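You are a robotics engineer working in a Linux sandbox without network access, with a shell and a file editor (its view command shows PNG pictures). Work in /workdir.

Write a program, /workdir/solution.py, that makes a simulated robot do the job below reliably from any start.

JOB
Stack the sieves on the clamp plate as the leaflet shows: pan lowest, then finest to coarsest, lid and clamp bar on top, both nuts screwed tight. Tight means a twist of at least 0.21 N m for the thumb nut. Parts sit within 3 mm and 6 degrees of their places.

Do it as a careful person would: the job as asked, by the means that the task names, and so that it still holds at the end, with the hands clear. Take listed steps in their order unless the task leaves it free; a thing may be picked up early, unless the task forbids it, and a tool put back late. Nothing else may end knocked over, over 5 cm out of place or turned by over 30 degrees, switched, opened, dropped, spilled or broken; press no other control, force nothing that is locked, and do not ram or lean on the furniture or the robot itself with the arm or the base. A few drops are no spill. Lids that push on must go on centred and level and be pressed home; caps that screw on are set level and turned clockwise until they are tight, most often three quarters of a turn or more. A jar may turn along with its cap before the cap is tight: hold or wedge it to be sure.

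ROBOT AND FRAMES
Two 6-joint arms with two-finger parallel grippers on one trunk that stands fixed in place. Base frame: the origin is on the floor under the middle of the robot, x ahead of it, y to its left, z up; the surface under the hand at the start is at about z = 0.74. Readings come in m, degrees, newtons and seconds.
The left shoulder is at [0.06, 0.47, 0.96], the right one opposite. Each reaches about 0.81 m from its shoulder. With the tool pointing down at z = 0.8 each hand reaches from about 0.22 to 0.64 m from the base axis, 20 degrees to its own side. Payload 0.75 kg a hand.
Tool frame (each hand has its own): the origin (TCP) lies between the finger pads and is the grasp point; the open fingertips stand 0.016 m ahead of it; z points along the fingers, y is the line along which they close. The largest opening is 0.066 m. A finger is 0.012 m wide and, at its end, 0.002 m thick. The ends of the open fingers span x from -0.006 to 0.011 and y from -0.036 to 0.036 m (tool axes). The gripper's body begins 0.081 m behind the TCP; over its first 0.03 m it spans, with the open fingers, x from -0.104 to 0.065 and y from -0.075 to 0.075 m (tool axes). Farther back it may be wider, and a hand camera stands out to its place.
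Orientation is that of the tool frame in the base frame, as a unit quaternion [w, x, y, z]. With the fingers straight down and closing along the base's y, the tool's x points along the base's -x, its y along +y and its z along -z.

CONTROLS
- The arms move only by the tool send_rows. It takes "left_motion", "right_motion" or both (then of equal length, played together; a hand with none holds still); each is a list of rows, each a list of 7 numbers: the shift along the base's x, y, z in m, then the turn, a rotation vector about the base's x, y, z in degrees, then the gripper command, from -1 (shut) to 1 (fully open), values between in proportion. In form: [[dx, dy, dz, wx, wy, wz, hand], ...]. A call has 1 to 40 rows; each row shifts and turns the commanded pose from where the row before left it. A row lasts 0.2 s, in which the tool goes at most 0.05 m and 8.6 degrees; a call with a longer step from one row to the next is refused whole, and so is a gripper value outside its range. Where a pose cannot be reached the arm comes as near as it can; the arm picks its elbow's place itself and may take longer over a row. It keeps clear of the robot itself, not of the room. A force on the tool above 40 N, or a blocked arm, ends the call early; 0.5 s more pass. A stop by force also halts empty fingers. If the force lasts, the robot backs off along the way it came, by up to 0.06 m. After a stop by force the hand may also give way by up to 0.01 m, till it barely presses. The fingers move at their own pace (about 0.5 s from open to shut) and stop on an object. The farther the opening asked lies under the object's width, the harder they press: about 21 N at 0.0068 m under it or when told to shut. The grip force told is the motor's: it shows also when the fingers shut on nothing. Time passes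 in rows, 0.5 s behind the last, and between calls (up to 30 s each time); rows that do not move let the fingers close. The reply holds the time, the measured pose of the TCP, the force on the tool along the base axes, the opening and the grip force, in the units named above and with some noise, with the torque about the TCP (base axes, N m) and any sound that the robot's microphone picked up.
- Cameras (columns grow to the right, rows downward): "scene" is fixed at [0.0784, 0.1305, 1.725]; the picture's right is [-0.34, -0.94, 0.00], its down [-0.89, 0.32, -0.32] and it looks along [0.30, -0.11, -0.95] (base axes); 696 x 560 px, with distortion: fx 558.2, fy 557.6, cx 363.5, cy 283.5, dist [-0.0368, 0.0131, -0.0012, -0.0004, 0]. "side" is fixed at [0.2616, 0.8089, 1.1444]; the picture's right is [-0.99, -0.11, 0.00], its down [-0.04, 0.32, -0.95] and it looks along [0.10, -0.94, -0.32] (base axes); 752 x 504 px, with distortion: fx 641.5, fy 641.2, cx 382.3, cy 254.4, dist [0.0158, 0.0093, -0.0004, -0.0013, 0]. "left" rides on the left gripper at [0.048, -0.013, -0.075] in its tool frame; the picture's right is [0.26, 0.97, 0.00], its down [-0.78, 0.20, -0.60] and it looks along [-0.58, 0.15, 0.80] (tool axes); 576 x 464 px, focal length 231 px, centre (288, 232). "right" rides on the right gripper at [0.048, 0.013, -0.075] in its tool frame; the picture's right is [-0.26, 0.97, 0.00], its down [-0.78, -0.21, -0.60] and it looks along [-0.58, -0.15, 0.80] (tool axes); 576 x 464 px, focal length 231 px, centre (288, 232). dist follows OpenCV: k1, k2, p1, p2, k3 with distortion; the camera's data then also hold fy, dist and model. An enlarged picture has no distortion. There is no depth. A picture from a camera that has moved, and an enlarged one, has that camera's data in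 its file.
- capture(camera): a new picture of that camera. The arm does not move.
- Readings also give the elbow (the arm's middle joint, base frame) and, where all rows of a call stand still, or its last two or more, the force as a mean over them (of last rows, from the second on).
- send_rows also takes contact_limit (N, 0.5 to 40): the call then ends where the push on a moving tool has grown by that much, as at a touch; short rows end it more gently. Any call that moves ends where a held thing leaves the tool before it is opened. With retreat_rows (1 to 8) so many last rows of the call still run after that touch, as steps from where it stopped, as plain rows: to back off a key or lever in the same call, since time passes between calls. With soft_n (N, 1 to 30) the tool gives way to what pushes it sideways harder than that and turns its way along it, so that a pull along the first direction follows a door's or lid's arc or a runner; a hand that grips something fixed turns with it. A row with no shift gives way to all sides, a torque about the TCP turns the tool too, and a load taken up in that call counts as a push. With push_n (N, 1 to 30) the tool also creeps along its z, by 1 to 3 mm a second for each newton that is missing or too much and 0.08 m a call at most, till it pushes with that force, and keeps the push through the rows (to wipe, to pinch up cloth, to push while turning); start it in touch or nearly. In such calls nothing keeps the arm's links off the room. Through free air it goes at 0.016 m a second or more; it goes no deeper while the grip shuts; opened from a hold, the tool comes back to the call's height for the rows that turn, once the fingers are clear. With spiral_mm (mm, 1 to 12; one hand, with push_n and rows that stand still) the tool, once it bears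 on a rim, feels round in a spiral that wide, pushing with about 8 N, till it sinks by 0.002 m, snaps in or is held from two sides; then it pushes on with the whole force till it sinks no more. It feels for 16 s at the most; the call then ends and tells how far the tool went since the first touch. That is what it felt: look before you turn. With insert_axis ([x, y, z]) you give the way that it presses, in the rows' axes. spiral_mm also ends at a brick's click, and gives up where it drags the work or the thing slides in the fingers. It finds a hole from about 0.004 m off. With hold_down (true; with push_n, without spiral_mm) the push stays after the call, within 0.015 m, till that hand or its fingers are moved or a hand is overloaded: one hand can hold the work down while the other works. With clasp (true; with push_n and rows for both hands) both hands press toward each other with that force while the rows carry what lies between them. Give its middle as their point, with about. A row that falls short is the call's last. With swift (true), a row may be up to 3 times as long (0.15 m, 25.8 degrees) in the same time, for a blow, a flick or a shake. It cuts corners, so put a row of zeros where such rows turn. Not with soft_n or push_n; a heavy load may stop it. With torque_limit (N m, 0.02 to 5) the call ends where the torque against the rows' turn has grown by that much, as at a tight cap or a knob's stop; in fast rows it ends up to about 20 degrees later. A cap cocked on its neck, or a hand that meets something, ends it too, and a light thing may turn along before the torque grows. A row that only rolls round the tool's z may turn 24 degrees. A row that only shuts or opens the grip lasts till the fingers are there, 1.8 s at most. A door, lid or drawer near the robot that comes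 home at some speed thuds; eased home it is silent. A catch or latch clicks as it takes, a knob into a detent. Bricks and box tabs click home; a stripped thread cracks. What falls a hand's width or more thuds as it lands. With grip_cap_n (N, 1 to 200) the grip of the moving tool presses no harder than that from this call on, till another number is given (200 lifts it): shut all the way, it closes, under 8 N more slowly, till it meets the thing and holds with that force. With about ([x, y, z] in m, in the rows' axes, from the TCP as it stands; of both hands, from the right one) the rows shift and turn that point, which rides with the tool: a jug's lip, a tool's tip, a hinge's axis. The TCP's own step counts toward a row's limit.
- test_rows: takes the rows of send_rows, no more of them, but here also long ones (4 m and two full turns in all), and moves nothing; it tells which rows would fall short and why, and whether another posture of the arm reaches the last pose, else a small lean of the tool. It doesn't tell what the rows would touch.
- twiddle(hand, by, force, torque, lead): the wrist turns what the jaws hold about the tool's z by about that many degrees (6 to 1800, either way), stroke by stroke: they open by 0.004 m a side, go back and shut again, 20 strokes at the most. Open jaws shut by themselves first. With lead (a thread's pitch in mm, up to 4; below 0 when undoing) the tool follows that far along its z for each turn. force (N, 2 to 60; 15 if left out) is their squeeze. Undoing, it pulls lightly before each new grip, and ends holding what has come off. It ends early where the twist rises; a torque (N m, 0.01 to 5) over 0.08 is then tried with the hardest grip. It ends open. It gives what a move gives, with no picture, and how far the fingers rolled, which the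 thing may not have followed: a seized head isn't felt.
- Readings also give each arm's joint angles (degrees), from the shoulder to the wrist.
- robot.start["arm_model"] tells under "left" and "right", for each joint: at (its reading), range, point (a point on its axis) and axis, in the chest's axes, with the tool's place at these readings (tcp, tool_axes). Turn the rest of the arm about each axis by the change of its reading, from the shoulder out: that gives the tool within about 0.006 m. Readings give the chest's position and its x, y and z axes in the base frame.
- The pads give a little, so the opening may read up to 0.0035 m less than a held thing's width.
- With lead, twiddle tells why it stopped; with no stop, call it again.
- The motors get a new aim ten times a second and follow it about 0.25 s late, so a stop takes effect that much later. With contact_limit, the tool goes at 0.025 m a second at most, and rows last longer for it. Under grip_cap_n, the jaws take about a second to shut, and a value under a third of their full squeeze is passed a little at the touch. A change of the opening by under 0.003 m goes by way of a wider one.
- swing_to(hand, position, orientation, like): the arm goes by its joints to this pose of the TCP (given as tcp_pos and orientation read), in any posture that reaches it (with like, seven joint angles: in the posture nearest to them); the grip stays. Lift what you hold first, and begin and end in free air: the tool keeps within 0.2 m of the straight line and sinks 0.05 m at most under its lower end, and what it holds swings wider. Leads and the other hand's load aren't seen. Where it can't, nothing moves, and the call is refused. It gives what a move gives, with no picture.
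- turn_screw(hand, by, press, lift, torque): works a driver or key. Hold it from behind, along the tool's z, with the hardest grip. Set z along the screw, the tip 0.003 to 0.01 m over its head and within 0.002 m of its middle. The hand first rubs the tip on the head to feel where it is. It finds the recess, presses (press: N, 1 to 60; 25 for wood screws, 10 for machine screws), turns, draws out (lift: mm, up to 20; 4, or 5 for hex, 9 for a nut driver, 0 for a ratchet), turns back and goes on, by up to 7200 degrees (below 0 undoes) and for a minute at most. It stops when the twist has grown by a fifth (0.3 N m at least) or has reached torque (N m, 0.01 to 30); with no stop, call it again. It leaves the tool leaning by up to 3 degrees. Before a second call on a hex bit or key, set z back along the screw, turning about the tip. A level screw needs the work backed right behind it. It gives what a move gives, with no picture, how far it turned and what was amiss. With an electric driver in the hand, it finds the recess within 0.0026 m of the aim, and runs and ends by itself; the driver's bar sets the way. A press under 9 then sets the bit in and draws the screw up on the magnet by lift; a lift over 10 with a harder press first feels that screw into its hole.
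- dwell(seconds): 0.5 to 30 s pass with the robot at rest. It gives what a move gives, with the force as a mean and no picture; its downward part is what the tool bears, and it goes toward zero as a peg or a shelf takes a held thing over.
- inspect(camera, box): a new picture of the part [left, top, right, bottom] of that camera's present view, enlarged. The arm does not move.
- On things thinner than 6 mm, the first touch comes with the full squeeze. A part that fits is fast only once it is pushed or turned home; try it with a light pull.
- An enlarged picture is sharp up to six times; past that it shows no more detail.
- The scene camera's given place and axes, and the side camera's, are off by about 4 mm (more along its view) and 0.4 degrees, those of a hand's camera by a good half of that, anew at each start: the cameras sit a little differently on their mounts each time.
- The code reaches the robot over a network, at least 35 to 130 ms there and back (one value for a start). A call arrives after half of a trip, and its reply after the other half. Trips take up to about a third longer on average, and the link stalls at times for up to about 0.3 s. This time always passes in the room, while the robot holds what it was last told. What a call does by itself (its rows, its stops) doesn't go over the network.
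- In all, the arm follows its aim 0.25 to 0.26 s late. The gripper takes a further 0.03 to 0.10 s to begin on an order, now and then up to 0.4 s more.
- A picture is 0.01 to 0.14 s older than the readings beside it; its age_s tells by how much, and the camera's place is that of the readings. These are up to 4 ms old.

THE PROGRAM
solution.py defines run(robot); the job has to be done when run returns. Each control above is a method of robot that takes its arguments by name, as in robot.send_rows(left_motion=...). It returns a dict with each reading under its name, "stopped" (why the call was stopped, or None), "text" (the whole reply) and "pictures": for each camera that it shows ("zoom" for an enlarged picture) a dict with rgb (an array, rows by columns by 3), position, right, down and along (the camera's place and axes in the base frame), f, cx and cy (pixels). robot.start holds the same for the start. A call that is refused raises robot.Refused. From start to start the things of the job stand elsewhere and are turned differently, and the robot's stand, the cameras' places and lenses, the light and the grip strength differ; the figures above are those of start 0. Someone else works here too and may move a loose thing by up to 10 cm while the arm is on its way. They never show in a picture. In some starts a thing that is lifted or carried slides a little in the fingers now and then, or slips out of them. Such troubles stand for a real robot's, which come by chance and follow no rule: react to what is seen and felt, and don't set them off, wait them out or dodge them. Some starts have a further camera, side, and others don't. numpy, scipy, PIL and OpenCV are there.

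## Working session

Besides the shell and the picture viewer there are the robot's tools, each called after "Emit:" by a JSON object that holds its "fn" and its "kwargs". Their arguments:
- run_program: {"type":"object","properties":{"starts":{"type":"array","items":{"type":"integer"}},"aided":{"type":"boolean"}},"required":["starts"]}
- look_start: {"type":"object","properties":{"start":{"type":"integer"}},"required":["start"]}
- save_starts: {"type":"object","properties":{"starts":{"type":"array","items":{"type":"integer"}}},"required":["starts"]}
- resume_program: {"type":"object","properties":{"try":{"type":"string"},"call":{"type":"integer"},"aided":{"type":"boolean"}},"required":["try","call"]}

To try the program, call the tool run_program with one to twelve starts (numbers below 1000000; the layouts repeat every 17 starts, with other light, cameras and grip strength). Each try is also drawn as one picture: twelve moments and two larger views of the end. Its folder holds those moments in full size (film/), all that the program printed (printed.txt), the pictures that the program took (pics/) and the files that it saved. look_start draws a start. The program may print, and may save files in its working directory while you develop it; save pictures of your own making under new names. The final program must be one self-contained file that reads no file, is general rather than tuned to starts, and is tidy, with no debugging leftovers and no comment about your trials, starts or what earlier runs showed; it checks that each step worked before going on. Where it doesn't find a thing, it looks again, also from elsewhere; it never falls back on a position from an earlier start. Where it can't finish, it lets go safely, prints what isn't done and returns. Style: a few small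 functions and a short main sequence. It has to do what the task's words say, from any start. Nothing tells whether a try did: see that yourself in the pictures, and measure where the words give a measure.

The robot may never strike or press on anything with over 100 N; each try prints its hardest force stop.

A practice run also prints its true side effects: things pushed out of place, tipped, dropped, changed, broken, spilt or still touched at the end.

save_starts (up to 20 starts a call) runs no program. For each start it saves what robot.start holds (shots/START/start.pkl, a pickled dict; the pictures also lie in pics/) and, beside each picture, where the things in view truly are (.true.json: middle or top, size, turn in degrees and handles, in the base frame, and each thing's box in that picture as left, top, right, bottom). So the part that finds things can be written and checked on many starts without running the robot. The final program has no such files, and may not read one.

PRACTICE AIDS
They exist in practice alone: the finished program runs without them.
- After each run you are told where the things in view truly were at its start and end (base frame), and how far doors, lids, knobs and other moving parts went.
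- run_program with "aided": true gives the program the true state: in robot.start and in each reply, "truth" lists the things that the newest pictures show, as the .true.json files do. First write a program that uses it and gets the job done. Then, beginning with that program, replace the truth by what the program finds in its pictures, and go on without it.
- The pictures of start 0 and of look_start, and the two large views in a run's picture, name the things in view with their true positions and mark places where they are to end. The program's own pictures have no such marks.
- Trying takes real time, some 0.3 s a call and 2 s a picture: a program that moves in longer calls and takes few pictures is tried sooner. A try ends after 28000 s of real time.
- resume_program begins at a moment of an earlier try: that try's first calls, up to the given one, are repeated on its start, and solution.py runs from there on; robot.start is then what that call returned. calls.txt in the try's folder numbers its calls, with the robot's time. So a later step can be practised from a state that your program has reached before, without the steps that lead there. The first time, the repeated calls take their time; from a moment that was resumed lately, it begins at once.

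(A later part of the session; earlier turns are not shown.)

```bash
cd /workdir; cat src/d_arm.py src/e_bench.py src/f_survey.py
```

```text
# ---------------------------------------------------------------- the arms

UPPER_ARM, FOREARM, HAND, KINK = 0.30585, 0.3, 0.19974, 0.19595
WIDEST = 0.066
# The joint ranges that are used: clear of the stops, of a straight elbow and of a straight wrist.
LOWEST, HIGHEST = np.array([[-120, -70, 36, -130, 12, -150], [120, 66, 168, 130, 120, 150]]) * DEG
STEADY_ELBOW = 62 * DEG  # With the elbow straighter than this, small moves get erratic.
# How far the joints' zeros, the shoulder's pose and the hand's pose may be from what the readings assume.
ERROR_SIZES = np.r_[[2.2 * DEG] * 6, [7 * MM] * 3, [0.5 * DEG] * 3, [0.8 * MM] * 3, [0.2 * DEG] * 3]
SAG = spread(0.35, 0.08)
BIAS_LIMIT = np.r_[[0.025] * 3, [4 * DEG] * 3]


def links(q):
    """The frames of an arm's six links from its shoulder; the last one is the tool's."""
    a, b, c, d, e, f = np.moveaxis(q, -1, 0)
    steps = (turn("z", a), turn("y", b + KINK - np.pi / 2), shift(UPPER_ARM) @ turn("y", c - KINK),
             shift(FOREARM) @ turn("x", d), turn("y", e), turn("x", f) @ shift(HAND) @ turn("y", np.pi / 2))
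    return list(itertools.accumulate(steps, np.matmul))


def solve(T):
    """The joint angles for tool poses from the shoulder; the elbow is straight where they are too far."""
    wrist = T[..., :3, 3] - HAND * T[..., :3, 2]
    far = norm(wrist, axis=-1)
    bend = np.arccos(np.clip((far ** 2 - UPPER_ARM ** 2 - FOREARM ** 2) / (2 * UPPER_ARM * FOREARM), -1, 1))
    rise = np.arcsin(wrist[..., 2] / far) + np.arctan2(FOREARM * np.sin(bend), UPPER_ARM + FOREARM * np.cos(bend))
    waist = np.arctan2(wrist[..., 1], wrist[..., 0])
    W = turn("y", rise - bend) @ turn("z", -waist) @ T @ turn("y", -np.pi / 2)
    return np.stack([waist, np.pi / 2 - rise - KINK, bend + KINK, np.arctan2(W[..., 1, 0], -W[..., 2, 0]),
                     np.arccos(np.clip(W[..., 0, 0], -1, 1)), np.arctan2(W[..., 0, 1], W[..., 0, 2])], axis=-1)


def jacobian(q):
    frames = links(q)
    return np.array([lever(frames[-1][:3, 3] - F[:3, 3])[:, 3:] @ F[:3, axis]
                     for F, axis in zip(frames, (2, 1, 1, 0, 1, 2))]).T


def friction(q):
    """About how far each joint trails its command."""
    reach = norm(links(q)[-1][:2, 3])
    return np.array([0.15, max(1.85 * reach - 0.2, 0.4), 0.36, 0.15, 0.15, 0.08]) * DEG


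def hand_at(point, heading, lean):
    """The tool with its fingertips at point, pointing down and, by lean, toward heading."""
    return pose(p=point) @ turn("z", heading) @ turn("y", np.pi - lean) @ pose(p=-TIPS)


class Arm:
    """An arm that is moved by true poses: it learns how its readings err and how its joints trail."""

    def __init__(self, robot, name):
        self.robot, self.name, self.side = robot, name, 1 if name == "left" else -1
        start = robot.start
        self.shoulder = pose(p=np.add(start["chest position"], start["arm_model"][name]["point"][1]))
        self.errors, self.error_cov, self.sightings = np.zeros(18), np.diag(ERROR_SIZES ** 2), []
        self.sag, self.bias = np.zeros(6), np.zeros(6)
        self.opening, self.part, self.hold = WIDEST, None, None
        self.parking = hand_at(self.shoulder[:3, 3] + (0.2, 0.06 * self.side, 0.07), 0, 0)
        self.note(start)
        self.command, self.target = links(self.q)[-1], self.q
        self.lens = View(start["pictures"][name])
        self.mount = self.given_mount = inv(self.shoulder @ self.command) @ self.lens.T

    def note(self, reply):
        R = Rotation.from_quat(np.roll(reply[self.name + "_orientation"], -1)).as_matrix()
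        self.q = solve(inv(self.shoulder) @ pose(R, reply[self.name + "_tcp_pos"]))
        self.width, self.reply = reply[self.name + "_width"], reply

    def ends(self):
        return moved(self.shoulder, self.errors[6:12]), moved(np.eye(4), self.errors[12:] + self.sag)

    def tool(self, q=None):
        """The tool's true pose at these readings, or now."""
        base, tip = self.ends()
        return base @ links((self.q if q is None else q) + self.errors[:6])[-1] @ tip

    def joints(self, T):
        """The readings at which the tool truly is at T."""
        base, tip = self.ends()
        return solve(inv(base) @ T @ inv(tip)) - self.errors[:6]

    def leeway(self, T):
        """How far the joints are from the ends of their ranges at these poses."""
        q = self.joints(T)
        return np.minimum(np.minimum(q, q + self.errors[:6]) - LOWEST, HIGHEST - q).min(-1)

    def clearance(self, T, things, width, loaded=False):
        """The gap between the things and the hand at each pose; loaded: with what it holds."""
        camera = np.array([55, -15 * self.side, -85, 14])
        balls = np.vstack([*both_fingers(FINGER_BALLS, width), np.vstack([HAND_BALLS, camera]) * MM])
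        if loaded and self.part:
            balls = np.vstack([balls, apply(self.hold, hull(self.part.shape)) @ np.eye(3, 4)])
        points = balls[:, :3] @ np.swapaxes(T[..., :3, :3], -1, -2) + T[..., None, :3, 3]
        return (distance(points, things) - balls[:, 3]).min(-1)

    def error_effect(self, q):
        """How the errors move the hand's camera, as a step in its own frame."""
        T = self.tool(q)
        J = np.hstack([jacobian(q + self.errors[:6]), lever(T[:3, 3] - self.shoulder[:3, 3]),
                       np.kron(np.eye(2), T[:3, :3])])
        return into_camera(T @ self.mount, T[:3, 3]) @ J

    def learn(self, found):
        """Takes in a fit of the fixed things. What the errors don't explain is kept as the present sag."""
        self.sag, noise = np.zeros(6), inv(found.info + inv(spread(50, 20)))
        self.sightings.append((self.q, found.T, noise))
        for _ in range(3):
            info, pull = np.diag(ERROR_SIZES ** -2.0), -self.errors / ERROR_SIZES ** 2
            for q, T, noise in self.sightings:
                J, miss = self.error_effect(q), step_to(np.eye(4), inv(T @ self.tool(q) @ self.mount))
                weight = inv(noise + J[:, 12:] @ SAG @ J[:, 12:].T)
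                trust = 1 / (1 + miss @ weight @ miss / 30) if len(self.sightings) > 6 else 1
                info, pull = info + trust * J.T @ weight @ J, pull + trust * J.T @ weight @ miss
            self.error_cov = inv(info)
            self.errors = self.errors + self.error_cov @ pull
        self.sag = SAG @ J[:, 12:].T @ weight @ miss

    def picture(self, box=None):
        """What the hand's camera shows, or that part of it, with the fingers blocked out."""
        view = photograph(self.robot, self.name, box)
        self.q = solve(inv(self.shoulder) @ view.T @ inv(self.given_mount))
        view.T = self.tool() @ self.mount
        for piece in FINGER_CORNERS:
            for corners in view.pixels(apply(inv(self.mount), both_fingers(piece, self.width))):
                cv2.fillConvexPoly(view.blocked, cv2.convexHull(corners.astype(np.int32)), 1)
        return view

    def close_up(self, shape, T):
        """A picture of a part at T; that of a nut is enlarged."""
        self.lens.T = self.tool() @ self.mount
        return self.picture(self.lens.box(apply(T, (0, 0, 0.01)), 0.03) if shape is NUT else None)

    def send(self, commands, **options):
        """Sends commanded poses as rows, more of them where a step is too long."""
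        rows = []
        for T in commands:
            step, self.command = step_to(self.command, T), T
            count = int(max(norm(step[:3]) / 0.048, norm(step[3:]) / (8.4 * DEG))) + 1
            rows += [np.r_[step[:3] / count, step[3:] / count / DEG, 2 * self.opening / WIDEST - 1].tolist()] * count
        for first in range(0, len(rows), 40):
            self.note(self.robot.send_rows(**{self.name + "_motion": rows[first:first + 40]}, **options))
            if self.reply["stopped"] or "out of reach" in self.reply["text"]:
                self.halt(self.reply["stopped"] or f"the {self.name} arm fell short")

    def halt(self, why):
        """After a stop or a row that fell short, the robot goes on from where the tool is."""
        log("HALT", why, self.reply[self.name + "_joint angles"], self.reply[self.name + "_contact_force"])  #DBG
        self.command, self.target, self.bias = links(self.q)[-1], self.q, np.r_[3 * MM * UP, 0, 0, 0]
        raise Trouble(why)

    def follow(self, path, free=True, **options):
        """Goes along true poses. A joint is led by its friction while it moves, and then left to stick.

        Moves through free air teach the rest of the arm's lag.
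        """
        targets, start = self.joints(np.asarray(path)), np.r_[self.q[:3], self.target[3:]]
        aims, last, sense, self.target = [], start, np.zeros(6), targets[-1]
        for q in targets:
            going = np.abs(q - last) > 0.035 * DEG
            sense, last = np.where(going, np.sign(q - last), sense), np.where(going, q, last)
            aims.append(q + sense * friction(q))
        far = np.abs(targets[-1] - start).max()
        aims += aims[-1:] * (3 if far > 8 * DEG else 1) + [targets[-1]]
        self.send([moved(T, self.bias) for T in links(np.array(aims))[-1]], **options)
        miss = step_to(links(self.q)[-1], links(targets[-1])[-1])
        trace(self, start, targets[-1])  #DBG
        if norm(miss[:3]) > 0.025 or norm(miss[3:]) > 8 * DEG:
            self.halt(f"the {self.name} arm fell short")
        if free:
            gain = np.clip(max(far / (8 * DEG), norm(miss[:3]) / 0.008), 0.25, 0.9)
            self.bias = np.clip(self.bias + gain * miss, -BIAS_LIMIT, BIAS_LIMIT)

    def move(self, T, pace=0.5, **options):
        self.follow(line(self.tool(), T, pace), **options)

    def nudge(self, point, spot, **options):
        """Brings a point of the tool to a spot close by. The wrist's joints keep their aim."""
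        T = self.tool()
        J = lever(T[:3, :3] @ point) @ jacobian(self.q)
        q = np.r_[self.q[:3] + np.linalg.solve(J[:3, :3], spot - apply(T, point)), self.target[3:]]
        self.follow([self.tool(q)], **options)

    def trim(self, T, within, point=TIPS):
        """From close by, moves on until that point of the tool is where it would be at T."""
        bias = self.bias
        for _ in range(8):
            off = apply(self.tool(), point) - apply(T, point)
            if norm(off[:2]) < within and abs(off[2]) < within + 0.6 * MM:
                break
            if norm((self.bias - bias)[:3]) > 0.012:
                self.bias = bias
                raise Trouble(f"something is in the {self.name} hand's way")
            self.nudge(point, apply(T, point))

    def settle(self, T, within, point=TIPS):
        self.move(T)
        self.trim(T, within, point)

    def grip(self, opening, force=200):
        self.opening = opening
        self.send([self.command] * 2, grip_cap_n=force)
# ---------------------------------------------------------------- the bench

# The sieves from the lowest up, with the hue of the band that the leaflet shows on each, and its spread.
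BAND_HUES = {"finest sieve": (224, 18), "fine sieve": (138, 25), "medium sieve": (47, 14),
             "coarse sieve": (21, 11), "coarsest sieve": (356, 14)}
NUT_ENTRY, NUT_SEAT = 0.0034, 0.174


@dataclass(eq=False)
class Part:
    """A loose part: its seat on the stand, how deep it sinks into that, and its pose, if that is known."""
    name: str
    shape: Shape
    seat: np.ndarray
    depth: float
    T: np.ndarray = None
    placed: bool = False
    gap: float = 0.0  # How far a nut on its rod still is above the bar, going by its turns.
    slips: list = field(default_factory=list)  # The hands that have lost it.


def kit():
    """The parts in the order in which they go on."""
    stack = [("pan", PAN), *((name, SIEVE) for name in BAND_HUES), ("lid", LID)]
    return ([Part(*part, shift(z=0.001 + i * (SIEVE_HEIGHT - SKIRT)), SKIRT) for i, part in enumerate(stack)]
            + [Part("clamp bar", BAR, shift(z=NUT_SEAT - BAR_HEIGHT), ROD_TOP - NUT_SEAT + BAR_HEIGHT)]
            + [Part(name, NUT, shift(0, y, ROD_TOP - NUT_ENTRY), NUT_ENTRY)
               for name, y in (("left nut", ROD_Y), ("right nut", -ROD_Y))])


class Bench:
    """What is known of the room: the board, the stand (the plate with its rods) and the parts."""

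    def __init__(self, robot):
        self.robot, self.arms, self.parts = robot, [Arm(robot, "left"), Arm(robot, "right")], kit()
        self.trunk, self.board, self.stand, self.camera_error = pose(p=robot.start["chest position"]), None, None, 0

    def picture(self, box=None):
        view = photograph(self.robot, "scene", box)
        view.T[2, 3] += self.camera_error
        return view

    def built(self):
        return self.things(*(part for part in self.parts if not part.placed))

    def things(self, *but):
        return [(STAND, self.stand)] + [(p.shape, p.T) for p in self.parts if p.T is not None and p not in but]

    def obstacles(self, *but):
        return [(TRUNK, self.trunk)] + [(shape, self.board) for shape in (BOARD, BAR_RESTS, LEAFLET)] + self.things(*but)

    def move_stand(self, T):
        """Takes note if the stand, with all that is on it, has clearly moved to T."""
        T = level(T, self.stand[2, 3])
        log("stand moved", norm(apply(T - self.stand, hull(STAND)), axis=1).max() / MM)  #DBG
        if norm(apply(T - self.stand, hull(STAND)), axis=1).max() > 2 * MM:
            self.stand = T
            for part in self.parts:
                part.T = level(T @ part.seat, part.T[2, 3]) if part.placed else part.T
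# ---------------------------------------------------------------- finding things with the scene camera

def overhead(view):
    """What the camera would show of the table if it looked straight down, at 2 mm a pixel."""
    x, y, z = view.T[:3, 3]
    f, cx, cy = np.array([z - TABLE_TOP, 0.7 - y, 0.8 - x]) / 0.002
    axes = np.array([[0, -1, 0], [-1, 0, 0], [0, 0, -1]])
    u, v = np.meshgrid(np.arange(700) + 0.5 - cx, np.arange(330) + 0.5 - cy)
    source = view.pixels(np.dstack([u, v, f + 0 * u]) @ axes @ view.T[:3, :3]).astype(np.float32)
    rgb = cv2.remap(view.rgb, source, None, cv2.INTER_CUBIC, borderMode=cv2.BORDER_REPLICATE)
    return View(dict(zip(("right", "down", "along"), axes), rgb=rgb, position=(x, y, z), f=f, cx=cx, cy=cy))


def sweep(plan, shape, z, yaws=(0,)):
    """Level poses at height z, the best first, at which the overhead picture has the edges of a shape's top."""
    top, eye = shape.solids[0][3], plan.T[:3, 3]
    scores = []
    for yaw in yaws:
        T = inv(plan.T) @ shift(*eye[:2], z) @ turn("z", yaw)
        edges = Edges(plan, T, [(shape, np.eye(4))], margin=-np.inf, gap=3.0)
        px, normal, _ = (a[np.abs(edges.points[:, 2] - top) < 1.5 * MM] for a in edges.project(T))
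        bins = np.round(np.arctan2(normal[:, 1], normal[:, 0]) * 12 / np.pi).astype(int) % 12
        offsets = np.round(plan.centre - px).astype(int)
        scores.append(sum(np.roll(plan.edge_map(2)[i], by, (1, 0)) for i, by in zip(bins, offsets)) / len(bins))
    peaks = np.max(scores, 0)
    while peaks.max() > 0.12:
        v, u = np.unravel_index(peaks.argmax(), peaks.shape)
        spot = apply(plan.T, plan.ray((u, v)) * (eye[2] - z - top))
        yield shift(*spot[:2], z) @ turn("z", yaws[np.argmax([score[v, u] for score in scores])])
        cv2.circle(peaks, (int(u), int(v)), int(shape.solids[0][4] / 0.0013), 0, -1)


def postures(bench, shape, top, eye):
    """Poses in which a part may rest with its top on the ray from eye through that of this pose.

    It lies level on the board, the table or the bar's rests, or it is tipped over the board's edge.
    """
    spot, ray = apply(inv(bench.board), top[:3, 3])[:2], top[:3, 3] - eye
    out = bench.board[:3, :2] @ (spot - np.clip(spot, 0.015 - BOARD_HALF, BOARD_HALF - 0.015))
    ground = -BOARD_HEIGHT * min(norm(out) / 0.035, 1)
    if shape is BAR and norm(spot - BAR_HOME[:2, 3]) < 0.03:
        ground = BAR_HOME[2, 3]
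    top = pose(p=ray / ray[2] * (bench.board[2, 3] + ground + shape.solids[0][3] - top[2, 3])) @ top
    tilts = [0] if not 0 < norm(out) < 0.06 else [0, 16, 32, 47] if shape is NUT else [0, 13]
    axis = np.cross(UP, out) / (norm(out) + 1e-9)
    return [moved(top, np.r_[0, 0, 0, axis * a * DEG]) @ shift(z=-shape.solids[0][3]) for a in tilts]


def band_colours(view, T):
    """How well the wall of a hollow part at T suits each sieve's coloured band, and the plain pan."""
    angle, z = (a.ravel() for a in np.meshgrid(np.arange(0, 360, 3) * DEG, np.linspace(0.013, 0.026, 6)))
    outward = np.c_[np.cos(angle), np.sin(angle), 0 * z]
    T = inv(view.T) @ T
    points = apply(T, RIM * outward + np.outer(z, UP))
    facing = (points * (outward @ T[:3, :3].T)).sum(1) < -0.05 * norm(points, axis=1)
    u, v = view.pixels(points[facing & view.shows(points)]).round().astype(int).T
    if len(u) < 20:
        return {}
    sample = view.rgb[::4, ::4].reshape(-1, 3) + 1.0
    white = np.median(sample / sample.mean(1, keepdims=True), 0)
    hue, saturation, _ = cv2.cvtColor(np.float32([view.rgb[v, u] / white]), cv2.COLOR_RGB2HSV)[0].T
    shares = {name: np.mean((saturation > 0.35) & (abs((hue - middle + 180) % 360 - 180) < width))
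              for name, (middle, width) in BAND_HUES.items()}
    log("band", len(u), np.round(list(shares.values()), 2), np.median((hue[saturation > 0.35] + 60) % 360 - 60) if (saturation > 0.35).any() else None)  #DBG
    return {"pan": 0.2 - max(shares.values()), **shares}


def recognise(bench, view, shapes, top):
    """The first of the shapes that fits with its top on the ray through that of this pose, and where."""
    for shape in shapes:
        guesses = postures(bench, shape, top, view.T[:3, 3])
        doubt = (4, 5) if len(guesses) > 1 else ((4, 4, 1.5), (1, 1, 5))
        score, T = best(locate(view, shape, T, doubt, bench.built()) for T in guesses)
        if score > 0.48:
            return [(shape, T, band_colours(view, T) if shape.hollow else {})]
    return []


def match(parts, sightings):
    """Gives the parts the places seen, by shape, by colour and by where they last were."""
    worth = np.zeros((len(parts), len(sightings)))
    for (i, part), (j, (shape, T, colours)) in itertools.product(enumerate(parts), enumerate(sightings)):
        if shape is part.shape or shape.hollow and part.shape.hollow:
            stayed = part.T is not None and norm((part.T - T)[:3, 3]) < 0.02
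            worth[i, j] = 0.1 + 0.15 * stayed + colours.get(part.name, 0) - 0.3 * max(colours.values(), default=0)
    for i, j in zip(*linear_sum_assignment(np.maximum(worth, 0), maximize=True)):
        if worth[i, j] > 0:
            parts[i].T = sightings[j][1]


def spot_parts(bench, take, parts):
    """Looks for these parts with a camera; take gives its picture, or a box of it enlarged."""
    view, sightings = take(), []
    plan = overhead(view)
    known = [(LEAFLET, bench.board)] + bench.things(*parts)
    for shapes, yaws in (((SIEVE, PAN, LID), [0]), ((BAR,), np.arange(0, 180, 5) * DEG), ((NUT,), [0])):
        missing, spare = sum(part.shape in shapes for part in parts), 3
        for T in sweep(plan, shapes[0], bench.board[2, 3], yaws):
            if not missing or not spare:
                break
            taken = distance(T[:3, 3] + 0.007 * UP, known + [seen[:2] for seen in sightings]) < 0.012
            if not taken and view.shows(apply(inv(view.T), [T[:3, 3]]))[0]:
                top = T @ shift(z=shapes[0].solids[0][3])
                seen = recognise(bench, take(view.box(top[:3, 3], 0.08)), shapes, top)
                sightings, missing, spare = sightings + seen, missing - len(seen), spare - (not seen)
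    match(parts, sightings)
    log("spotted", [(part.name, part.T is not None and part.T[:3, 3].round(3).tolist()) for part in parts])  #DBG


def stand_guesses(plan, z, last):
    """Where the stand may be. Once it is known, and partly hidden by the stack: there, or near there."""
    if last is None:
        return sweep(plan, STAND, z, np.arange(-88, 90, 4) * DEG)
    others = sweep(plan, STAND, z, bearing(last[:, 0]) + np.arange(-32, 33, 4) * DEG)
    return itertools.chain([last], (T for T in others if norm((T - last)[:3, 3]) < 0.13))


def find_stand(bench):
    """Finds plate and board. The plate's known height also tells how high the scene camera truly is."""
    view, z = bench.picture(), TABLE_TOP + BOARD_HEIGHT + PLATE_HEIGHT
    plan = overhead(view)
    for T in itertools.islice(stand_guesses(plan, z, bench.stand), 6):
        load = [(shape, T @ inv(bench.stand) @ place) for shape, place in bench.built()[1:]]
        score, T = locate(bench.picture(view.box(apply(T, (0, 0, 0.06)), 0.14)), STAND, T, ((5, 5, 8), (0.4, 0.4, 3)), load)
        if score > 0.45:
            break
    else:
        if bench.stand is None:
            raise Trouble("the scene camera doesn't show the clamp plate")
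        return  # The hands' cameras check its place before anything is put on it.
    if bench.board is None:
        boards = sweep(plan, BOARD, T[2, 3] - PLATE_HEIGHT, np.arange(-15, 16) * DEG)
        bench.board = level(next((B for B in boards if norm((B - T)[:2, 3]) < 0.14), T), z - PLATE_HEIGHT)
        bench.camera_error, bench.stand = z - T[2, 3], level(T, z)
    bench.move_stand(T)


def spot_started_nut(bench, nut):
    """Looks whether a nut that was turned onto its rod, and then lost from sight, is still there."""
    T = bench.stand @ shift(0, nut.seat[1, 3], NUT_SEAT + nut.gap)
    score, _ = locate(bench.picture(bench.picture().box(T[:3, 3], 0.06)), NUT, T, (3, 2))
    if score > 0.48:
        nut.T, nut.placed = T, True


def survey(bench):
    """With the arms out of the way, looks where the stand and the loose parts are."""
    find_stand(bench)
    for part in bench.parts:
        if part.gap and not part.placed:
            spot_started_nut(bench, part)
    spot_parts(bench, bench.picture, [part for part in bench.parts if not part.placed])
```

```bash
cd /workdir; cat src/g_plan.py src/h_handle.py
```

```text
# ---------------------------------------------------------------- getting about

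def exits(arm, bench, T):
    """Straight ways out from T: up, and also toward the shoulder, out from between the rods or to the arm's side."""
    home = (arm.shoulder - T)[:3, 3] * (1, 1, 0)
    ways = home / norm(home), -bench.stand[:3, 0], arm.side * bench.stand[:3, 1]
    sideways = [0 * UP] + [far * way for way in ways for far in (0.06, 0.11, 0.16)]
    return [line(T, pose(p=aside + lift * UP) @ T, 0.4) for aside in sideways for lift in (0, 0.02, 0.05, 0.1, 0.18)]


def route(arm, bench, start, target, gap):
    """The shortest of some ways that keep the hand and its load this far from everything, as three legs."""
    things, clutter = bench.obstacles(arm.part), (BOARD, shift(z=SIEVE_HEIGHT) @ bench.board)

    def clearance(path, *more):
        return arm.clearance(path, things + list(more), max(arm.width, arm.opening), loaded=True).min()

    def ways_out(T):
        least = min(gap, clearance(T) - 1.5 * MM)
        return [way for way in exits(arm, bench, T) if arm.leeway(way).min() > min(arm.leeway(T) - DEG, 0)
                and clearance(way) > least and clearance(way[-1], clutter) > gap]

    def length(pair):
        return norm(np.diff([T[:3, 3] for T in (start, pair[0][-1], pair[1][-1], target)], axis=0), axis=1) @ (1.1, 1, 1.1)

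    for out, back in sorted(itertools.product(ways_out(start), ways_out(target)), key=length):
        a, b = arm.joints(out[-1]), arm.joints(back[-1])
        arc = arm.tool(np.linspace(a, b, int(np.abs((b - a) / (1, 1, 1, 3, 2, 3)).max() / DEG) + 2))
        if clearance(arc, clutter) > gap:
            return [leg[::-3][::-1] for leg in (out, arc, np.r_[back[::-1], [target]])]
    return []


def go(arm, bench, target):
    """Takes a free way to target, if need be by way of the arm's parking place."""
    for gap, stops in itertools.product((0.014, 0.006), ([target], [arm.parking, target])):
        routes = [route(arm, bench, A, B, gap) for A, B in zip([arm.tool()] + stops, stops)]
        if all(routes):
            break
    else:
        raise Trouble(f"the {arm.name} arm finds no free way")
    for leg in itertools.chain(*routes):
        if (np.abs(step_to(arm.tool(), leg[-1])) > np.repeat((4 * MM, 2 * DEG), 3)).any():
            arm.follow(leg)


def park(bench, but=None):
    """Takes the hands out of each other's way and out of the scene camera's view."""
    for arm in bench.arms:
        if arm is not but and norm((arm.tool() - arm.parking)[:3, 3]) > 0.05:
            go(arm, bench, arm.parking)


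def travel(arm, bench, target):
    park(bench, but=arm)
    go(arm, bench, target)


# ---------------------------------------------------------------- learning where the hands truly are

def stand_screens(arm, bench, T):
    """What may hide the stand from a hand's camera with the tool at T."""
    return bench.things(arm.part)[1:] + ([(arm.part.shape, T @ arm.hold)] if arm.part else [])


def vagueness(arm, bench, view, T):
    """How unsure the tool's place stays after a picture like this one, taken of the stand with the tool at T."""
    camera = T @ arm.mount
    _, normal, J = Edges(view, inv(camera), [(STAND, bench.stand)], stand_screens(arm, bench, T)).project(inv(camera))
    J = np.einsum("ni,nij->nj", normal, J) @ into_camera(camera, T[:3, 3])
    return np.sqrt(np.trace(inv(J.T @ J + inv(spread(3, 0.3)))[:3, :3]))


def sight(arm, bench, view):
    """Learns from the stand in a hand's picture where that hand truly is. False if the stand is amiss in it."""
    J, screens = arm.error_effect(arm.q), stand_screens(arm, bench, arm.tool())
    cov = 2 * J @ arm.error_cov @ J.T + 12 * J[:, 12:] @ SAG @ J[:, 12:].T
    found = fit(view, inv(view.T), cov, [(STAND, bench.stand)], screens)
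    before = arm.tool()  #DBG
    if found.score > 0.35:
        arm.learn(found)
    show(view, found.T, [(STAND, bench.stand)], screens, f"sight {found.score:.2f} {mmdeg(step_to(before, arm.tool()))} vague {vagueness(arm, bench, view, arm.tool()) / MM:.2f} sag {mmdeg(arm.sag)}")  #DBG
    return found.score > 0.35


def take_bearings(arm, bench):
    """Sights the stand from where the hand is or, if too much of it is hidden there, from close by."""
    view, here = arm.picture(), arm.tool()
    if vagueness(arm, bench, view, here) > 1.1 * MM:
        poses = np.array([shift(*by) @ here for by in itertools.product((-0.03, 0, 0.03), (-0.03, 0, 0.03), (0.005, 0.03))])
        gaps = arm.clearance(poses, bench.obstacles(arm.part), arm.width, loaded=True)
        poses = poses[(arm.leeway(poses) > 3 * DEG) & (gaps > 0.014)]
        go(arm, bench, min([here, *poses], key=lambda T: vagueness(arm, bench, view, T)))
        view = arm.picture()
    if vagueness(arm, bench, view, arm.tool()) < 1.6 * MM and not sight(arm, bench, view):
        raise Trouble("the clamp plate isn't where it was")
    go(arm, bench, here)


def find_mount(arm, view):
    """Fits the open fingers, which tells where the hand's camera truly sits."""
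    fingers = Shape([], [], list(both_fingers(FINGER_EDGES, arm.width).reshape(-1, 2, 3)), [])
    view.blocked[:], view.maps = 0, {}
    return fit(view, inv(arm.given_mount), spread(3, 0.05), [(fingers, np.eye(4))])


def lookouts(arm, bench):
    """Poses, well clear of everything, from which the hand's camera has the plate and the rods in view."""
    rng, middle = np.random.default_rng(0), bench.stand[:3, 3]
    heading = bearing(middle - arm.shoulder[:3, 3])
    poses = np.array([hand_at(middle + rng.uniform((-0.2, 0, 0.09), (-0.04, 0.2, 0.26)) * (1, arm.side, 1),
                              heading + rng.uniform(-0.9, 0.9), rng.uniform(0.1, 0.9)) for _ in range(1500)])
    poses = poses[(arm.leeway(poses) > 8 * DEG) & (arm.clearance(poses, bench.obstacles(), WIDEST) > 0.05)]
    marks = apply(bench.stand, list(itertools.product((-0.04, 0.04), (-ROD_Y, ROD_Y), (0, 0.02, 0.1))))
    view = arm.picture()
    seen = np.array([view.shows(apply(inv(T @ arm.mount), marks), 25).mean() for T in poses])
    return poses[np.argsort(-seen, kind="stable")[:60]]


def calibrate(arm, bench):
    """Looks at the stand from those poses where the hand's true pose is least known."""
    poses, mounts = list(lookouts(arm, bench)), []
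    for count in range(18):
        doubts = [np.linalg.det(J @ arm.error_cov @ J.T + spread(0.5, 0.1))
                  for J in (arm.error_effect(arm.joints(T)) for T in poses)]
        travel(arm, bench, poses.pop(np.argmax(doubts) if arm.sightings else 0))
        view = arm.picture()
        sight(arm, bench, view)
        mounts.append(find_mount(arm, view))
        log("mount", round(mounts[-1].score, 2), mmdeg(step_to(arm.given_mount, inv(mounts[-1].T))))  #DBG
        arm.mount = inv(max(mounts, key=lambda found: found.merit).T)
        if count == 4:
            del arm.sightings[:-3]  # The first fits began from rough guesses.
        if len(arm.sightings) >= 8:
            return
    raise Trouble(f"the {arm.name} hand's camera doesn't find the plate")


def search(bench, part):
    """Looks with the hands' cameras, from several places, for a part that the scene camera didn't show."""
    for arm in bench.arms:
        for T in [arm.parking, *lookouts(arm, bench)[::15]]:
            travel(arm, bench, T)
            spot_parts(bench, arm.picture, [other for other in bench.parts if other.T is None])
            if part.T is not None:
                return
    raise Trouble(f"the {part.name} can't be found")
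# ---------------------------------------------------------------- choosing how to take hold

HOVER = 0.026


@dataclass
class Grasp:
    """The tool's pose in a part's frame, and the opening to come and go with."""
    T: np.ndarray
    opening: float


def grasps(shape):
    """Sieves are wider than the hand opens and are pinched by their wall; the lid is taken by its knob."""
    for lean in np.arange(10, 61, 5) * DEG:
        if shape.hollow:
            for y in (RIM - WALL / 2, WALL / 2 - RIM):
                yield Grasp(hand_at((0.005 * np.tan(lean), y, SIEVE_HEIGHT - 0.0105 * np.cos(lean)), 0, lean), 0.016)
        for z, width in {LID: [(0.018, 0.018)], BAR: [(0.003, 0.036), (0.007, 0.036)], NUT: [(0.011, 0.03)]}.get(shape, ()):
            yield Grasp(turn("z", np.pi / 2) @ hand_at((0.002 * np.sin(lean), 0, z), 0, lean), width + 0.015)


def present_grasp(arm):
    return Grasp(inv(arm.hold), next(grasps(arm.part.shape)).opening)


def stances(arm, bench, part, T, grasp):
    """The tool's poses round the part at T, and the room that the joints and the hand have at each: 1 is ample."""
    poses = T @ turn("z", np.arange(0, 360, 180 if part.shape is BAR else 5) * DEG) @ grasp.T
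    room = np.minimum(arm.leeway(poses), arm.leeway(shift(z=HOVER) @ poses)) / (10 * DEG)
    for lift in (0.004, HOVER):
        gaps = arm.clearance(shift(z=lift) @ poses[room > 0], bench.obstacles(part), grasp.opening)
        room[room > 0] = np.minimum(room[room > 0], gaps / 0.008)
    return poses, np.minimum(room, 1)


def best_stance(arm, bench, part, T, grasp, like=None):
    """The merit of the easiest of these poses, which is below zero if there is none, and that pose."""
    poses, room = stances(arm, bench, part, T, grasp)
    q = arm.joints(poses)
    if like is None:
        strain = np.abs(q) @ (0, 0, 0, 0.1, 0, 0.08) + np.maximum(STEADY_ELBOW - q[:, 2], 0)
    else:
        strain = norm(q - arm.joints(like), axis=1)
    return best(zip(np.where(room > 0.1, 1 + room - np.tanh(strain), -1), poses))


def stance(arm, bench, part, T, grasp, like=None):
    merit, T = best_stance(arm, bench, part, T, grasp, like)
    if merit < 0:
        raise Trouble(f"the {arm.name} hand has no room with the {part.name}")
    return T


def best_grasp(bench, part, *places):
    """The merit of the arm and the grasp that serve best for the part at all these places, and those two."""
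    def merit(arm, grasp):
        ease = min(best_stance(arm, bench, part, T, grasp)[0] for T in places)
        return (ease - 0.3 * grasp.T[2, 2]) * 0.85 ** part.slips.count(arm.name)

    return best((merit(arm, grasp), arm, grasp) for arm in bench.arms for grasp in grasps(part.shape))


def free_spots(bench, part, near):
    """Places on the board with room for the part, the nearest to a point first."""
    things = [(BAR_RESTS, bench.board)] + bench.things(part)
    spots = [bench.board @ shift(x, y) for x in np.linspace(-0.11, 0.1, 12) for y in np.linspace(-0.26, 0.26, 27)]
    spots = [T for T in spots if distance(apply(T, hull(part.shape)), things).min() > 0.014]
    return [bench.board @ BAR_HOME] * (part.shape is BAR) + sorted(spots, key=lambda T: norm(T[:3, 3] - near))


# ---------------------------------------------------------------- picking and placing

def look_at(arm, bench, part, doubt):
    view = arm.close_up(part.shape, part.T)
    score, part.T = locate(view, part.shape, part.T, doubt, bench.things(part))
    if score < 0.35:
        part.T, part.placed = None, False
        raise Trouble(f"the {part.name} isn't where it was")
    return view


def check_band(bench, part, view):
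    colours = band_colours(view, part.T)
    other = max(bench.parts, key=lambda other: colours.get(other.name, -1))
    if colours and other is not part:
        part.T, other.T = (None, other.T) if other.placed else (other.T, part.T)
        raise Trouble(f"this is the {other.name}, not the {part.name}")


def holds(arm):
    """Whether the fingers are still about as far apart as the part that they took is wide."""
    return arm.width > max(present_grasp(arm).opening - 0.021, 0.6 * MM)


def check_hold(arm):
    """Finds how the part lies in the fingers; it may have swung about the pads."""
    view = arm.close_up(arm.part.shape, arm.tool() @ arm.hold)
    for swing in (0, -20, 20, -40, 40) if holds(arm) else ():
        guess = arm.tool() @ pose(p=TIPS) @ turn("y", swing * DEG) @ pose(p=-TIPS) @ arm.hold
        score, T = locate(view, arm.part.shape, guess, (3, 5))
        if score > 0.4:
            arm.hold = inv(arm.tool()) @ T
            return
    raise Trouble(f"the {arm.part.name} isn't in the fingers as it should be")


def rise(arm, free):
    """Raises the hand a little, and tells whether it came."""
    T = shift(z=HOVER) @ arm.tool()
    with contextlib.suppress(Trouble):
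        arm.move(T, free=free)
    return (T - arm.tool())[2, 3] < 0.6 * HOVER


def release(arm):
    grasp, arm.part.T, arm.part = present_grasp(arm), arm.tool() @ arm.hold, None
    arm.grip(grasp.opening)
    rise(arm, free=True)


def lift(arm):
    """Lifts the held part a little, and lets go of it if it is stuck."""
    part = arm.part
    if not rise(arm, free=False) and holds(arm):
        release(arm)
        raise Trouble(f"the {part.name} is stuck")


def pick(arm, bench, part, grasp):
    arm.opening = grasp.opening
    T = stance(arm, bench, part, part.T, grasp)
    travel(arm, bench, shift(z=0.05) @ T @ shift(z=-0.01))
    view = look_at(arm, bench, part, (6, 6))
    if part.shape.hollow:
        check_band(bench, part, view)
    T = stance(arm, bench, part, part.T, grasp, like=T)
    arm.move(pose(p=HOVER * part.T[:3, 2]) @ T)
    look_at(arm, bench, part, (3, 3))
    T = stance(arm, bench, part, part.T, grasp, like=T)
    arm.settle(pose(p=0.7 * HOVER * part.T[:3, 2]) @ T, within=2 * MM)
    arm.settle(T, within=0.9 * MM)
    log("at grasp", mmdeg(step_to(T, arm.tool())))  #DBG
    arm.grip(0)
    log("shut", mmdeg(step_to(T, arm.tool())), arm.width, arm.reply[arm.name + "_finger_force"])  #DBG
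    arm.part, arm.hold = part, inv(arm.tool()) @ part.T
    lift(arm)
    check_hold(arm)


def lower(arm, spot, depth):
    """Lowers the held part gently, going down only while it is centred. Tells whether it has sunk into its seat."""
    point, push, heights = arm.hold[:3, 3], np.zeros(3), [np.inf] * 5
    for _ in range(20 + int(depth / (3 * MM))):
        off = apply(arm.tool(), point) - spot
        log("down", mmdeg(off))  #DBG
        heights.append(off[2])
        landed = off[2] < MM or heights[-3] - 0.5 * MM < off[2] < min(0.55 * depth, 4 * MM)
        if landed or np.ptp(heights[-6:]) < 0.7 * MM:
            break
        centred = norm(off[:2]) < 1.3 * MM or off[2] < depth - MM
        aim = spot + (min(off[2], depth + 4 * MM) - 3 * MM * centred) * UP
        push[2] *= centred or off[2] > depth + 2 * MM
        arm.nudge(point, aim + push, free=False)
        push = np.clip(push + 0.4 * (aim - apply(arm.tool(), point)), -3 * MM, 3 * MM)
    return off[2] < 0.55 * depth


def set_down(arm, bench, spots):
    """Leaves the held part at the first of these spots that the arm reaches with it."""
    for spot in spots:
        merit, T = best_stance(arm, bench, arm.part, spot, present_grasp(arm))
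        if merit > 0:
            travel(arm, bench, shift(z=HOVER) @ T)
            arm.move(shift(z=0.012) @ T)
            lower(arm, spot[:3, 3], 0.009)
            return release(arm)
    raise Trouble(f"there is no place to set the {arm.part.name} down")


def seat(arm, bench):
    """Brings the held part into its seat. Where it catches on the rim, tries again a little to the side."""
    part, T = arm.part, None
    for aside in np.array([(0, 0), (0, -1.4), (0, 1.4), (-1.4, 0), (1.4, 0)]) * MM:
        T = stance(arm, bench, part, bench.stand @ part.seat, present_grasp(arm), like=T)
        goal = T @ arm.hold
        travel(arm, bench, shift(z=part.depth + 0.016) @ T)
        part.T = goal
        if part.shape is not BAR:
            take_bearings(arm, bench)
        check_hold(arm)
        spot = shift(*aside) @ goal
        arm.settle(shift(z=part.depth + 0.005) @ spot @ inv(arm.hold), MM, arm.hold[:3, 3])
        log("above", mmdeg(step_to(spot, arm.tool() @ arm.hold)))  #DBG
        if lower(arm, spot[:3, 3], part.depth):
            return
        stalled(arm, bench)  #DBG
        lift(arm)
    raise Trouble(f"the {part.name} doesn't go into its seat")


def fetch(bench, part):
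    """Picks the part up so that it can be seated; if no hand can do both, one brings it nearer first."""
    if part.T is None:
        search(bench, part)
    goal = bench.stand @ part.seat
    merit, arm, grasp = best_grasp(bench, part, part.T, goal)
    log("==", part.name, round(merit, 2), arm.name, round(180 - tilt(grasp.T) / DEG))  #DBG
    if merit < 1.6:
        ways = [(min(best_grasp(bench, part, spot, T)[0] for T in (part.T, goal)), spot)
                for spot in free_spots(bench, part, bench.trunk[:3, 3])[:36:3]]
        better, spot = best(ways + [(merit + 0.2, None)])
        log("relay", better, spot)  #DBG
        if spot is not None and better > 0:
            _, arm, grasp = best_grasp(bench, part, part.T, spot)
            pick(arm, bench, part, grasp)
            set_down(arm, bench, free_spots(bench, part, spot[:3, 3]))
            merit, arm, grasp = best_grasp(bench, part, part.T, goal)
    if merit < 0:
        raise Trouble(f"no hand can bring the {part.name} to its seat")
    if part.shape is BAR:  # Once it is held, the bar hides the rods.
        arm.opening = WIDEST
        travel(arm, bench, shift(z=part.depth + 0.016) @ stance(arm, bench, part, goal, grasp))
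        take_bearings(arm, bench)
    pick(arm, bench, part, grasp)
    return arm


def sits(bench, part):
    """Whether the part, as last seen, is in its seat. A nut may be farther down its rod."""
    off = (part.T - bench.stand @ part.seat)[:3, 3]
    log("left", mmdeg(off), round(tilt(part.T) / DEG, 1))  #DBG
    high, askew = (3.2 * MM, 3.5 * DEG) if part.shape.hollow else (2.5 * MM, 6 * DEG)
    return norm(off[:2]) < 3.5 * MM and -0.01 < off[2] < high and tilt(part.T) < askew


def place(bench, part):
    """Puts a part on the stand and sees that it sits there. A nut gets its first turn."""
    arm = fetch(bench, part)
    seat(arm, bench)
    if part.shape is NUT:
        start_thread(arm, bench)
    release(arm)
    look_at(arm, bench, part, (2, 3))
    part.placed = sits(bench, part)
    if not part.placed:
        raise Trouble(f"the {part.name} doesn't sit properly")
```

```bash
cd /workdir; cat src/i_nuts.py src/j_main.py dbg.py
```

```text
# ---------------------------------------------------------------- the nuts

TWISTS = (0.22, 0.28, 0.34)  # The first of these is tight; the others add a margin where the grip allows it.
LIGHT_GRIP, NUT_OPENING = 9, 0.045


def widest_stroke(arm, bench, nut, grasp):
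    """The tool's poses in the nut's frame, 5 degrees apart, in the widest easy clockwise stroke round it."""
    T = level(bench.stand @ nut.seat, bench.stand[2, 3] + NUT_SEAT + 0.002)
    poses, room = stances(arm, bench, nut, T, grasp)
    room[arm.joints(poses)[:, 2] < STEADY_ELBOW - 7 * DEG] = 0
    order = np.roll(np.arange(len(room)), -room.argmin())[::-1]
    runs = [list(run) for ample, run in itertools.groupby(order, lambda i: room[i] > 0.3) if ample]
    stroke = poses[max(runs, key=len, default=[])]
    while len(stroke) > 27 or len(stroke) > 16 and arm.leeway(stroke[[0, -1]]).min() < 14 * DEG:
        stroke = stroke[1:] if arm.leeway(stroke[0]) < arm.leeway(stroke[-1]) else stroke[:-1]
    return pose(p=-T[:3, 3]) @ stroke


def start_thread(arm, bench):
    """Turns the nut that the hand has set on its rod as far as the arm easily can, pressing lightly."""
    T = level(arm.tool() @ arm.hold, (bench.stand @ arm.part.seat)[2, 3] - 2 * MM)
    path = T @ turn("z", -np.arange(5, 95, 5) * DEG) @ inv(arm.hold)
    leeway = np.minimum(arm.leeway(path), arm.leeway(shift(z=HOVER) @ path))
    easy = (leeway > 6 * DEG) & (arm.clearance(path, bench.obstacles(arm.part), NUT_OPENING) > 0)
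    count = max(np.cumprod(easy).sum(), 1)
    log("start thread", count * 5)  #DBG
    arm.part.gap = ROD_TOP - NUT_ENTRY - NUT_SEAT - PITCH * count / 72
    with contextlib.suppress(Trouble):
        arm.follow(path[:count], free=False)


def reach_nut(bench, nut):
    """Brings the open hand that turns this nut best round it. Gives that arm and its stroke."""
    strokes = [(arm, widest_stroke(arm, bench, nut, grasp)) for arm in bench.arms for grasp in grasps(NUT)]
    _, arm, stroke = best((len(s) and len(s) - 40 * s[0, 2, 2], arm, s) for arm, s in strokes)
    log("stroke", arm.name, len(stroke), len(stroke) and 180 - tilt(stroke[0]) / DEG)  #DBG
    if len(stroke) < 4:
        raise Trouble(f"no hand has room to turn the {nut.name}")
    arm.opening = NUT_OPENING
    travel(arm, bench, pose(p=nut.T[:3, 3] + HOVER * UP) @ stroke[len(stroke) // 2])
    take_bearings(arm, bench)
    look_at(arm, bench, nut, (3, 2))
    arm.settle(pose(p=nut.T[:3, 3]) @ stroke[len(stroke) // 2], within=2 * MM)
    return arm, stroke


def nut_gap(arm, bench, nut):
    """How far above its place on the level bar the hand's camera shows the nut."""
    look_at(arm, bench, nut, (2, 2))
    log("gap", mmdeg(nut.T[:3, 3] - apply(bench.stand, (0, nut.seat[1, 3], NUT_SEAT))), "counted %.1f" % (nut.gap / MM))  #DBG
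    return nut.T[2, 3] - bench.stand[2, 3] - NUT_SEAT


def turn_nut(arm, nut, stroke, force, twist):
    """One stroke: back round the nut, grip, turn and let go. Tells whether the nut withstood the twist."""
    path = pose(p=nut.T[:3, 3]) @ stroke
    here = norm(path[:, :3, :3] - arm.tool()[:3, :3], axis=(1, 2)).argmin()
    arm.follow(path[:here + 1:3][::-1])
    arm.trim(path[0], 2.5 * MM)
    try:
        arm.grip(0, force)
        if arm.width < 1.7 * NUT_RADIUS:
            raise Trouble(f"the {nut.name} isn't between the fingers")
        arm.follow(path[:0:-3][::-1] if force == LIGHT_GRIP else path[1:], free=False, torque_limit=twist)
        return False
    except Trouble as stop:
        if not any(word in str(stop) for word in ("torque", "left the tool")):
            raise
        return "torque" in str(stop)
    finally:
        arm.grip(NUT_OPENING)


def run_down(bench, nut):
    """Spins a nut down till it is a millimetre above the bar, and no farther: alone it would tip the bar.

    The turns tell its height best; the camera tells if it stays behind them.
    """
    arm, stroke = reach_nut(bench, nut)
    lead, misjudged = PITCH * (len(stroke) - 1) / 72, nut_gap(arm, bench, nut) - nut.gap
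    for count in range(1, int(10 * MM / lead)):
        turn_nut(arm, nut, stroke, LIGHT_GRIP, TWISTS[0])
        nut.T, nut.gap = shift(z=-lead) @ nut.T, nut.gap - lead
        if count % 3 == 0:
            nut.gap = max(nut.gap, nut_gap(arm, bench, nut) - misjudged - MM)
        if nut.gap < MM + lead / 2:
            return
    if nut.gap > 5 * MM:
        nut.placed, nut.gap = False, 0
    raise Trouble(f"the {nut.name} doesn't run down its rod")


def tighten(bench, nut, twists):
    """Turns a nut in short, firm strokes against ever higher twists."""
    put_on(bench, nut)
    arm, stroke = reach_nut(bench, nut)
    if "PARTIAL" in globals(): return turn_nut(arm, nut, stroke, LIGHT_GRIP, TWISTS[0]), nut_gap(arm, bench, nut)  #DBG
    stroke = stroke[max(len(stroke) // 2 - 6, 0):][:12]
    withstood, spare = 0, 180 // len(stroke)
    while spare and withstood < len(twists):
        log("twist", twists[withstood])  #DBG
        firm = turn_nut(arm, nut, stroke, 200, twists[withstood])
        withstood, spare, gap = withstood + firm, 4 if firm else spare - 1, nut_gap(arm, bench, nut)
    if abs(gap) > 4 * MM or not withstood:
        raise Trouble(f"the {nut.name} isn't tight on the bar")
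# ---------------------------------------------------------------- the job

def get_ready(bench):
    """Clears the scene camera's view, finds the things and learns where the hands truly are."""
    if bench.board is None:
        for arm in bench.arms:
            arm.move(arm.parking, pace=1.5)
        survey(bench)
    for arm in bench.arms:
        calibrate(arm, bench)


def clear_hands(bench):
    """Sets down what a hand still holds, and takes both hands away."""
    for arm in bench.arms:
        if arm.part and holds(arm):
            lift(arm)
            set_down(arm, bench, free_spots(bench, arm.part, arm.tool()[:3, 3]))
        elif arm.part:
            arm.part.slips.append(arm.name)
            arm.grip(present_grasp(arm).opening)
            arm.part = None
    park(bench)


def attempt(bench, step, *args):
    """Looks whether the stand has shifted and does a step; where that goes wrong, looks at everything and tries again."""
    for tries in range(10):
        if tries > 5: break  #DBG
        try:
            if bench.board is not None:
                clear_hands(bench)
                (survey if tries else find_stand)(bench)
            return step(bench, *args)
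        except (Trouble, bench.robot.Refused) as trouble:
            print("Setback:", trouble)
            log("TROUBLE", trouble, tb())  #DBG
    raise Trouble("too many setbacks")


def put_on(bench, part):
    if not part.placed:
        place(bench, part)
    if "PARTIAL" in globals(): return  #DBG
    if part.gap > 1.5 * MM:
        run_down(bench, part)


def run(robot):
    robot = Spy(robot)  #DBG
    bench = Bench(robot)
    bench = resumed(robot, bench)  #DBG
    steps = [("finding the kit", get_ready)]
    steps += [(f"putting on the {part.name}", put_on, part) for part in bench.parts]
    first, second = bench.parts[-2:]
    steps += [(f"snugging the {second.name}", tighten, second, TWISTS[:1])]
    if "PARTIAL" in globals(): steps.pop()  #DBG
    steps += [(f"tightening the {nut.name}", tighten, nut, TWISTS) for nut in (first, second)]
    steps = steps[-bench.__dict__.get("left", 99):]  #DBG
    try:
        while steps:
            save(bench, len(steps), steps[0][0])  #DBG
            attempt(bench, *steps[0][1:])
            steps.pop(0)
    except Trouble:
        print("Not done:", ", ".join(step[0] for step in steps))
    with contextlib.suppress(Trouble):
        if bench.board is not None:
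            attempt(bench, clear_hands)
    final(bench)  #DBG
import time as _time, pickle, os
np.set_printoptions(suppress=True,linewidth=200,precision=2)
_n=[0]
def mmdeg(s): return '[%s]'%' '.join('%.1f'%x for x in np.array(s)/np.r_[[MM]*3,[DEG]*3][:len(s)])
def log(*a):
    with open('log.txt','a') as f: print('%.0f'%_time.process_time(),*a,file=f)
def show(view,T,things,screens,text,s=1.3):
    im=(255*(view.rgb/255)**.7).astype(np.uint8)[:,:,::-1].copy()
    im=cv2.resize(im,None,fx=s,fy=s,interpolation=cv2.INTER_CUBIC)
    if things:
      e=Edges(view,T,things,screens)
      if len(e.points):
        px,n,J=e.project(T); o,w,_=e.match(T,1.0)
        for p,k in zip(px,w*np.exp(-.5*o**2)): cv2.circle(im,tuple(int(round(((x+.5)*s-.5)*8)) for x in p),8,((0,255,0) if k>.4 else (0,0,255)),-1,cv2.LINE_AA,3)
    if view.T[2,3]<1.4 and abs(view.T[1,3])<.7: im=im[::-1,::-1].copy()
    _n[0]+=1; cv2.putText(im,text,(4,im.shape[0]-8),0,.6,(0,255,255),2); cv2.imwrite('d%03d.jpg'%_n[0],im,[1,80]); log('d%03d'%_n[0],text)
def truth_bench(bench,truth):
    nuts=['left nut','right nut']
    for t in truth:
        n=t['name'];c=np.array(t['centre']);c[2]-=t['size'][2]/2
        if 'board' in n or 'leaf' in n or 'plate' in n: continue
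        if 'bar' in n: bench.stand=shift(c[0]+.125,c[1],.768);bench.board=bench.stand@shift(-.03,0,-.018)
        n={'sieve pan':'pan','sieve lid':'lid'}.get(n,n)
        if 'nut' in n: n=nuts.pop()
        [p for p in bench.parts if p.name==n][0].T=shift(*c)
def tb():
    import traceback,sys
    return '>'.join(f.name for f in traceback.extract_tb(sys.exc_info()[2]))
def save(bench,left,what):
    f='state%d.pkl'%bench.robot.n;log('#####',f,what,'t=',getattr(bench.robot,'__dict__').get('last',{}).get('time_s'),_time.strftime('%H:%M:%S'))
    pickle.dump(dict(n=bench.robot.n,left=left,stand=bench.stand,board=bench.board,camera_error=bench.camera_error,trunk=bench.trunk,parts=[(p.T,p.placed) for p in bench.parts],arms=[{k:v for k,v in a.__dict__.items() if k not in('robot','part','lens','reply')} for a in bench.arms]),open(f,'wb'))
def resumed(robot,b):
    if 'STATE' not in globals(): return b
    d=pickle.loads(STATE);robot.n=d['n']
    for k in ('left','stand','board','camera_error','trunk'): setattr(b,k,d[k])
    for p,(T,x) in zip(b.parts,d['parts']): p.T,p.placed=T,x
    for a,x in zip(b.arms,d['arms']): a.__dict__.update(x)
    return b
def final(bench):
    save(bench,0,'end')
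    if bench.stand is not None:
        for c in ('scene','side'):
            try: v=photograph(bench.robot,c);cv2.imwrite('end_%s.jpg'%c,photograph(bench.robot,c,v.box(apply(bench.stand,(0,0,.1)),.13)).rgb[:,:,::-1])
            except bench.robot.Refused: pass
class Spy:
    def __init__(s,r): 
        s.r=r;s.n=0;s.start=dict(r.start);s.Refused=r.Refused
        if 'STATE' in globals():
            p=dict(f=231,cx=288,cy=232,right=[1,0,0],down=[0,1,0],along=[0,0,1],position=[0,0,0],rgb=np.zeros((464,576,3),np.uint8))
            s.start.update({'pictures':dict(left=p,right=p),'chest position':[0,0,.96],'arm_model':{k:dict(point=[0,[.06,y,0]]) for k,y in(('left',.47),('right',-.47))}})
    def __getattr__(s,k):
        def call(**kw):
            s.n+=1;o=getattr(s.r,k)(**kw);s.last=o
            if o.get('pictures'): _truth['now']=o.get('truth')
            x=[l for l in o['text'].split('\n') if not l.startswith(('left_','right_','time_s','chest','left joints allow','right joints allow'))]
            if x and k not in('capture','inspect'): log('TEXT',s.n,x)
            return o
        return call
def trace(a,q0,qt):
    f=lambda x:' '.join('%.2f'%v for v in x)
    with open('trace.txt','a') as o: print(a.name[0],f(qt/DEG),'|',f((qt-q0)/DEG),'|',f((a.q-qt)/DEG),'|',f(step_to(links(qt)[-1],links(a.q)[-1])[:3]/MM),'|',f(a.bias/np.repeat((MM,DEG),3)),file=o)
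_truth={}
def versus(shape,T):
    h={id(SIEVE):.032,id(PAN):.032,id(LID):.028,id(BAR):.008,id(NUT):.017}.get(id(shape))
    if not h or not _truth.get('now'): return ''
    c=apply(T,(0,0,h/2));t=min(_truth['now'],key=lambda t:norm(c-t['centre']) if 'centre' in t else 9)
    return ' ERR %s %s tilt %.1f/%s'%(t['name'][:6],mmdeg(c-t['centre']),tilt(T)/DEG,t.get('tilt'))
def stalled(arm,bench):
    if not _truth.get('now'): return
    v=arm.picture();locate(v,arm.part.shape,arm.tool()@arm.hold,(2,3))
    log('stalled',[(t['name'],t['centre'],t['tilt']) for t in _truth['now'] if 'centre' in t and norm(np.array(t['centre'][:2])-bench.stand[:2,3])<.08],bench.stand[:3,3].round(4).tolist())
    for c in ('side',):
        try: v=photograph(bench.robot,c);cv2.imwrite('stall%d.jpg'%_n[0],photograph(bench.robot,c,v.box((arm.tool()@arm.hold)[:3,3],.1)).rgb[:,:,::-1])
        except bench.robot.Refused: pass
```

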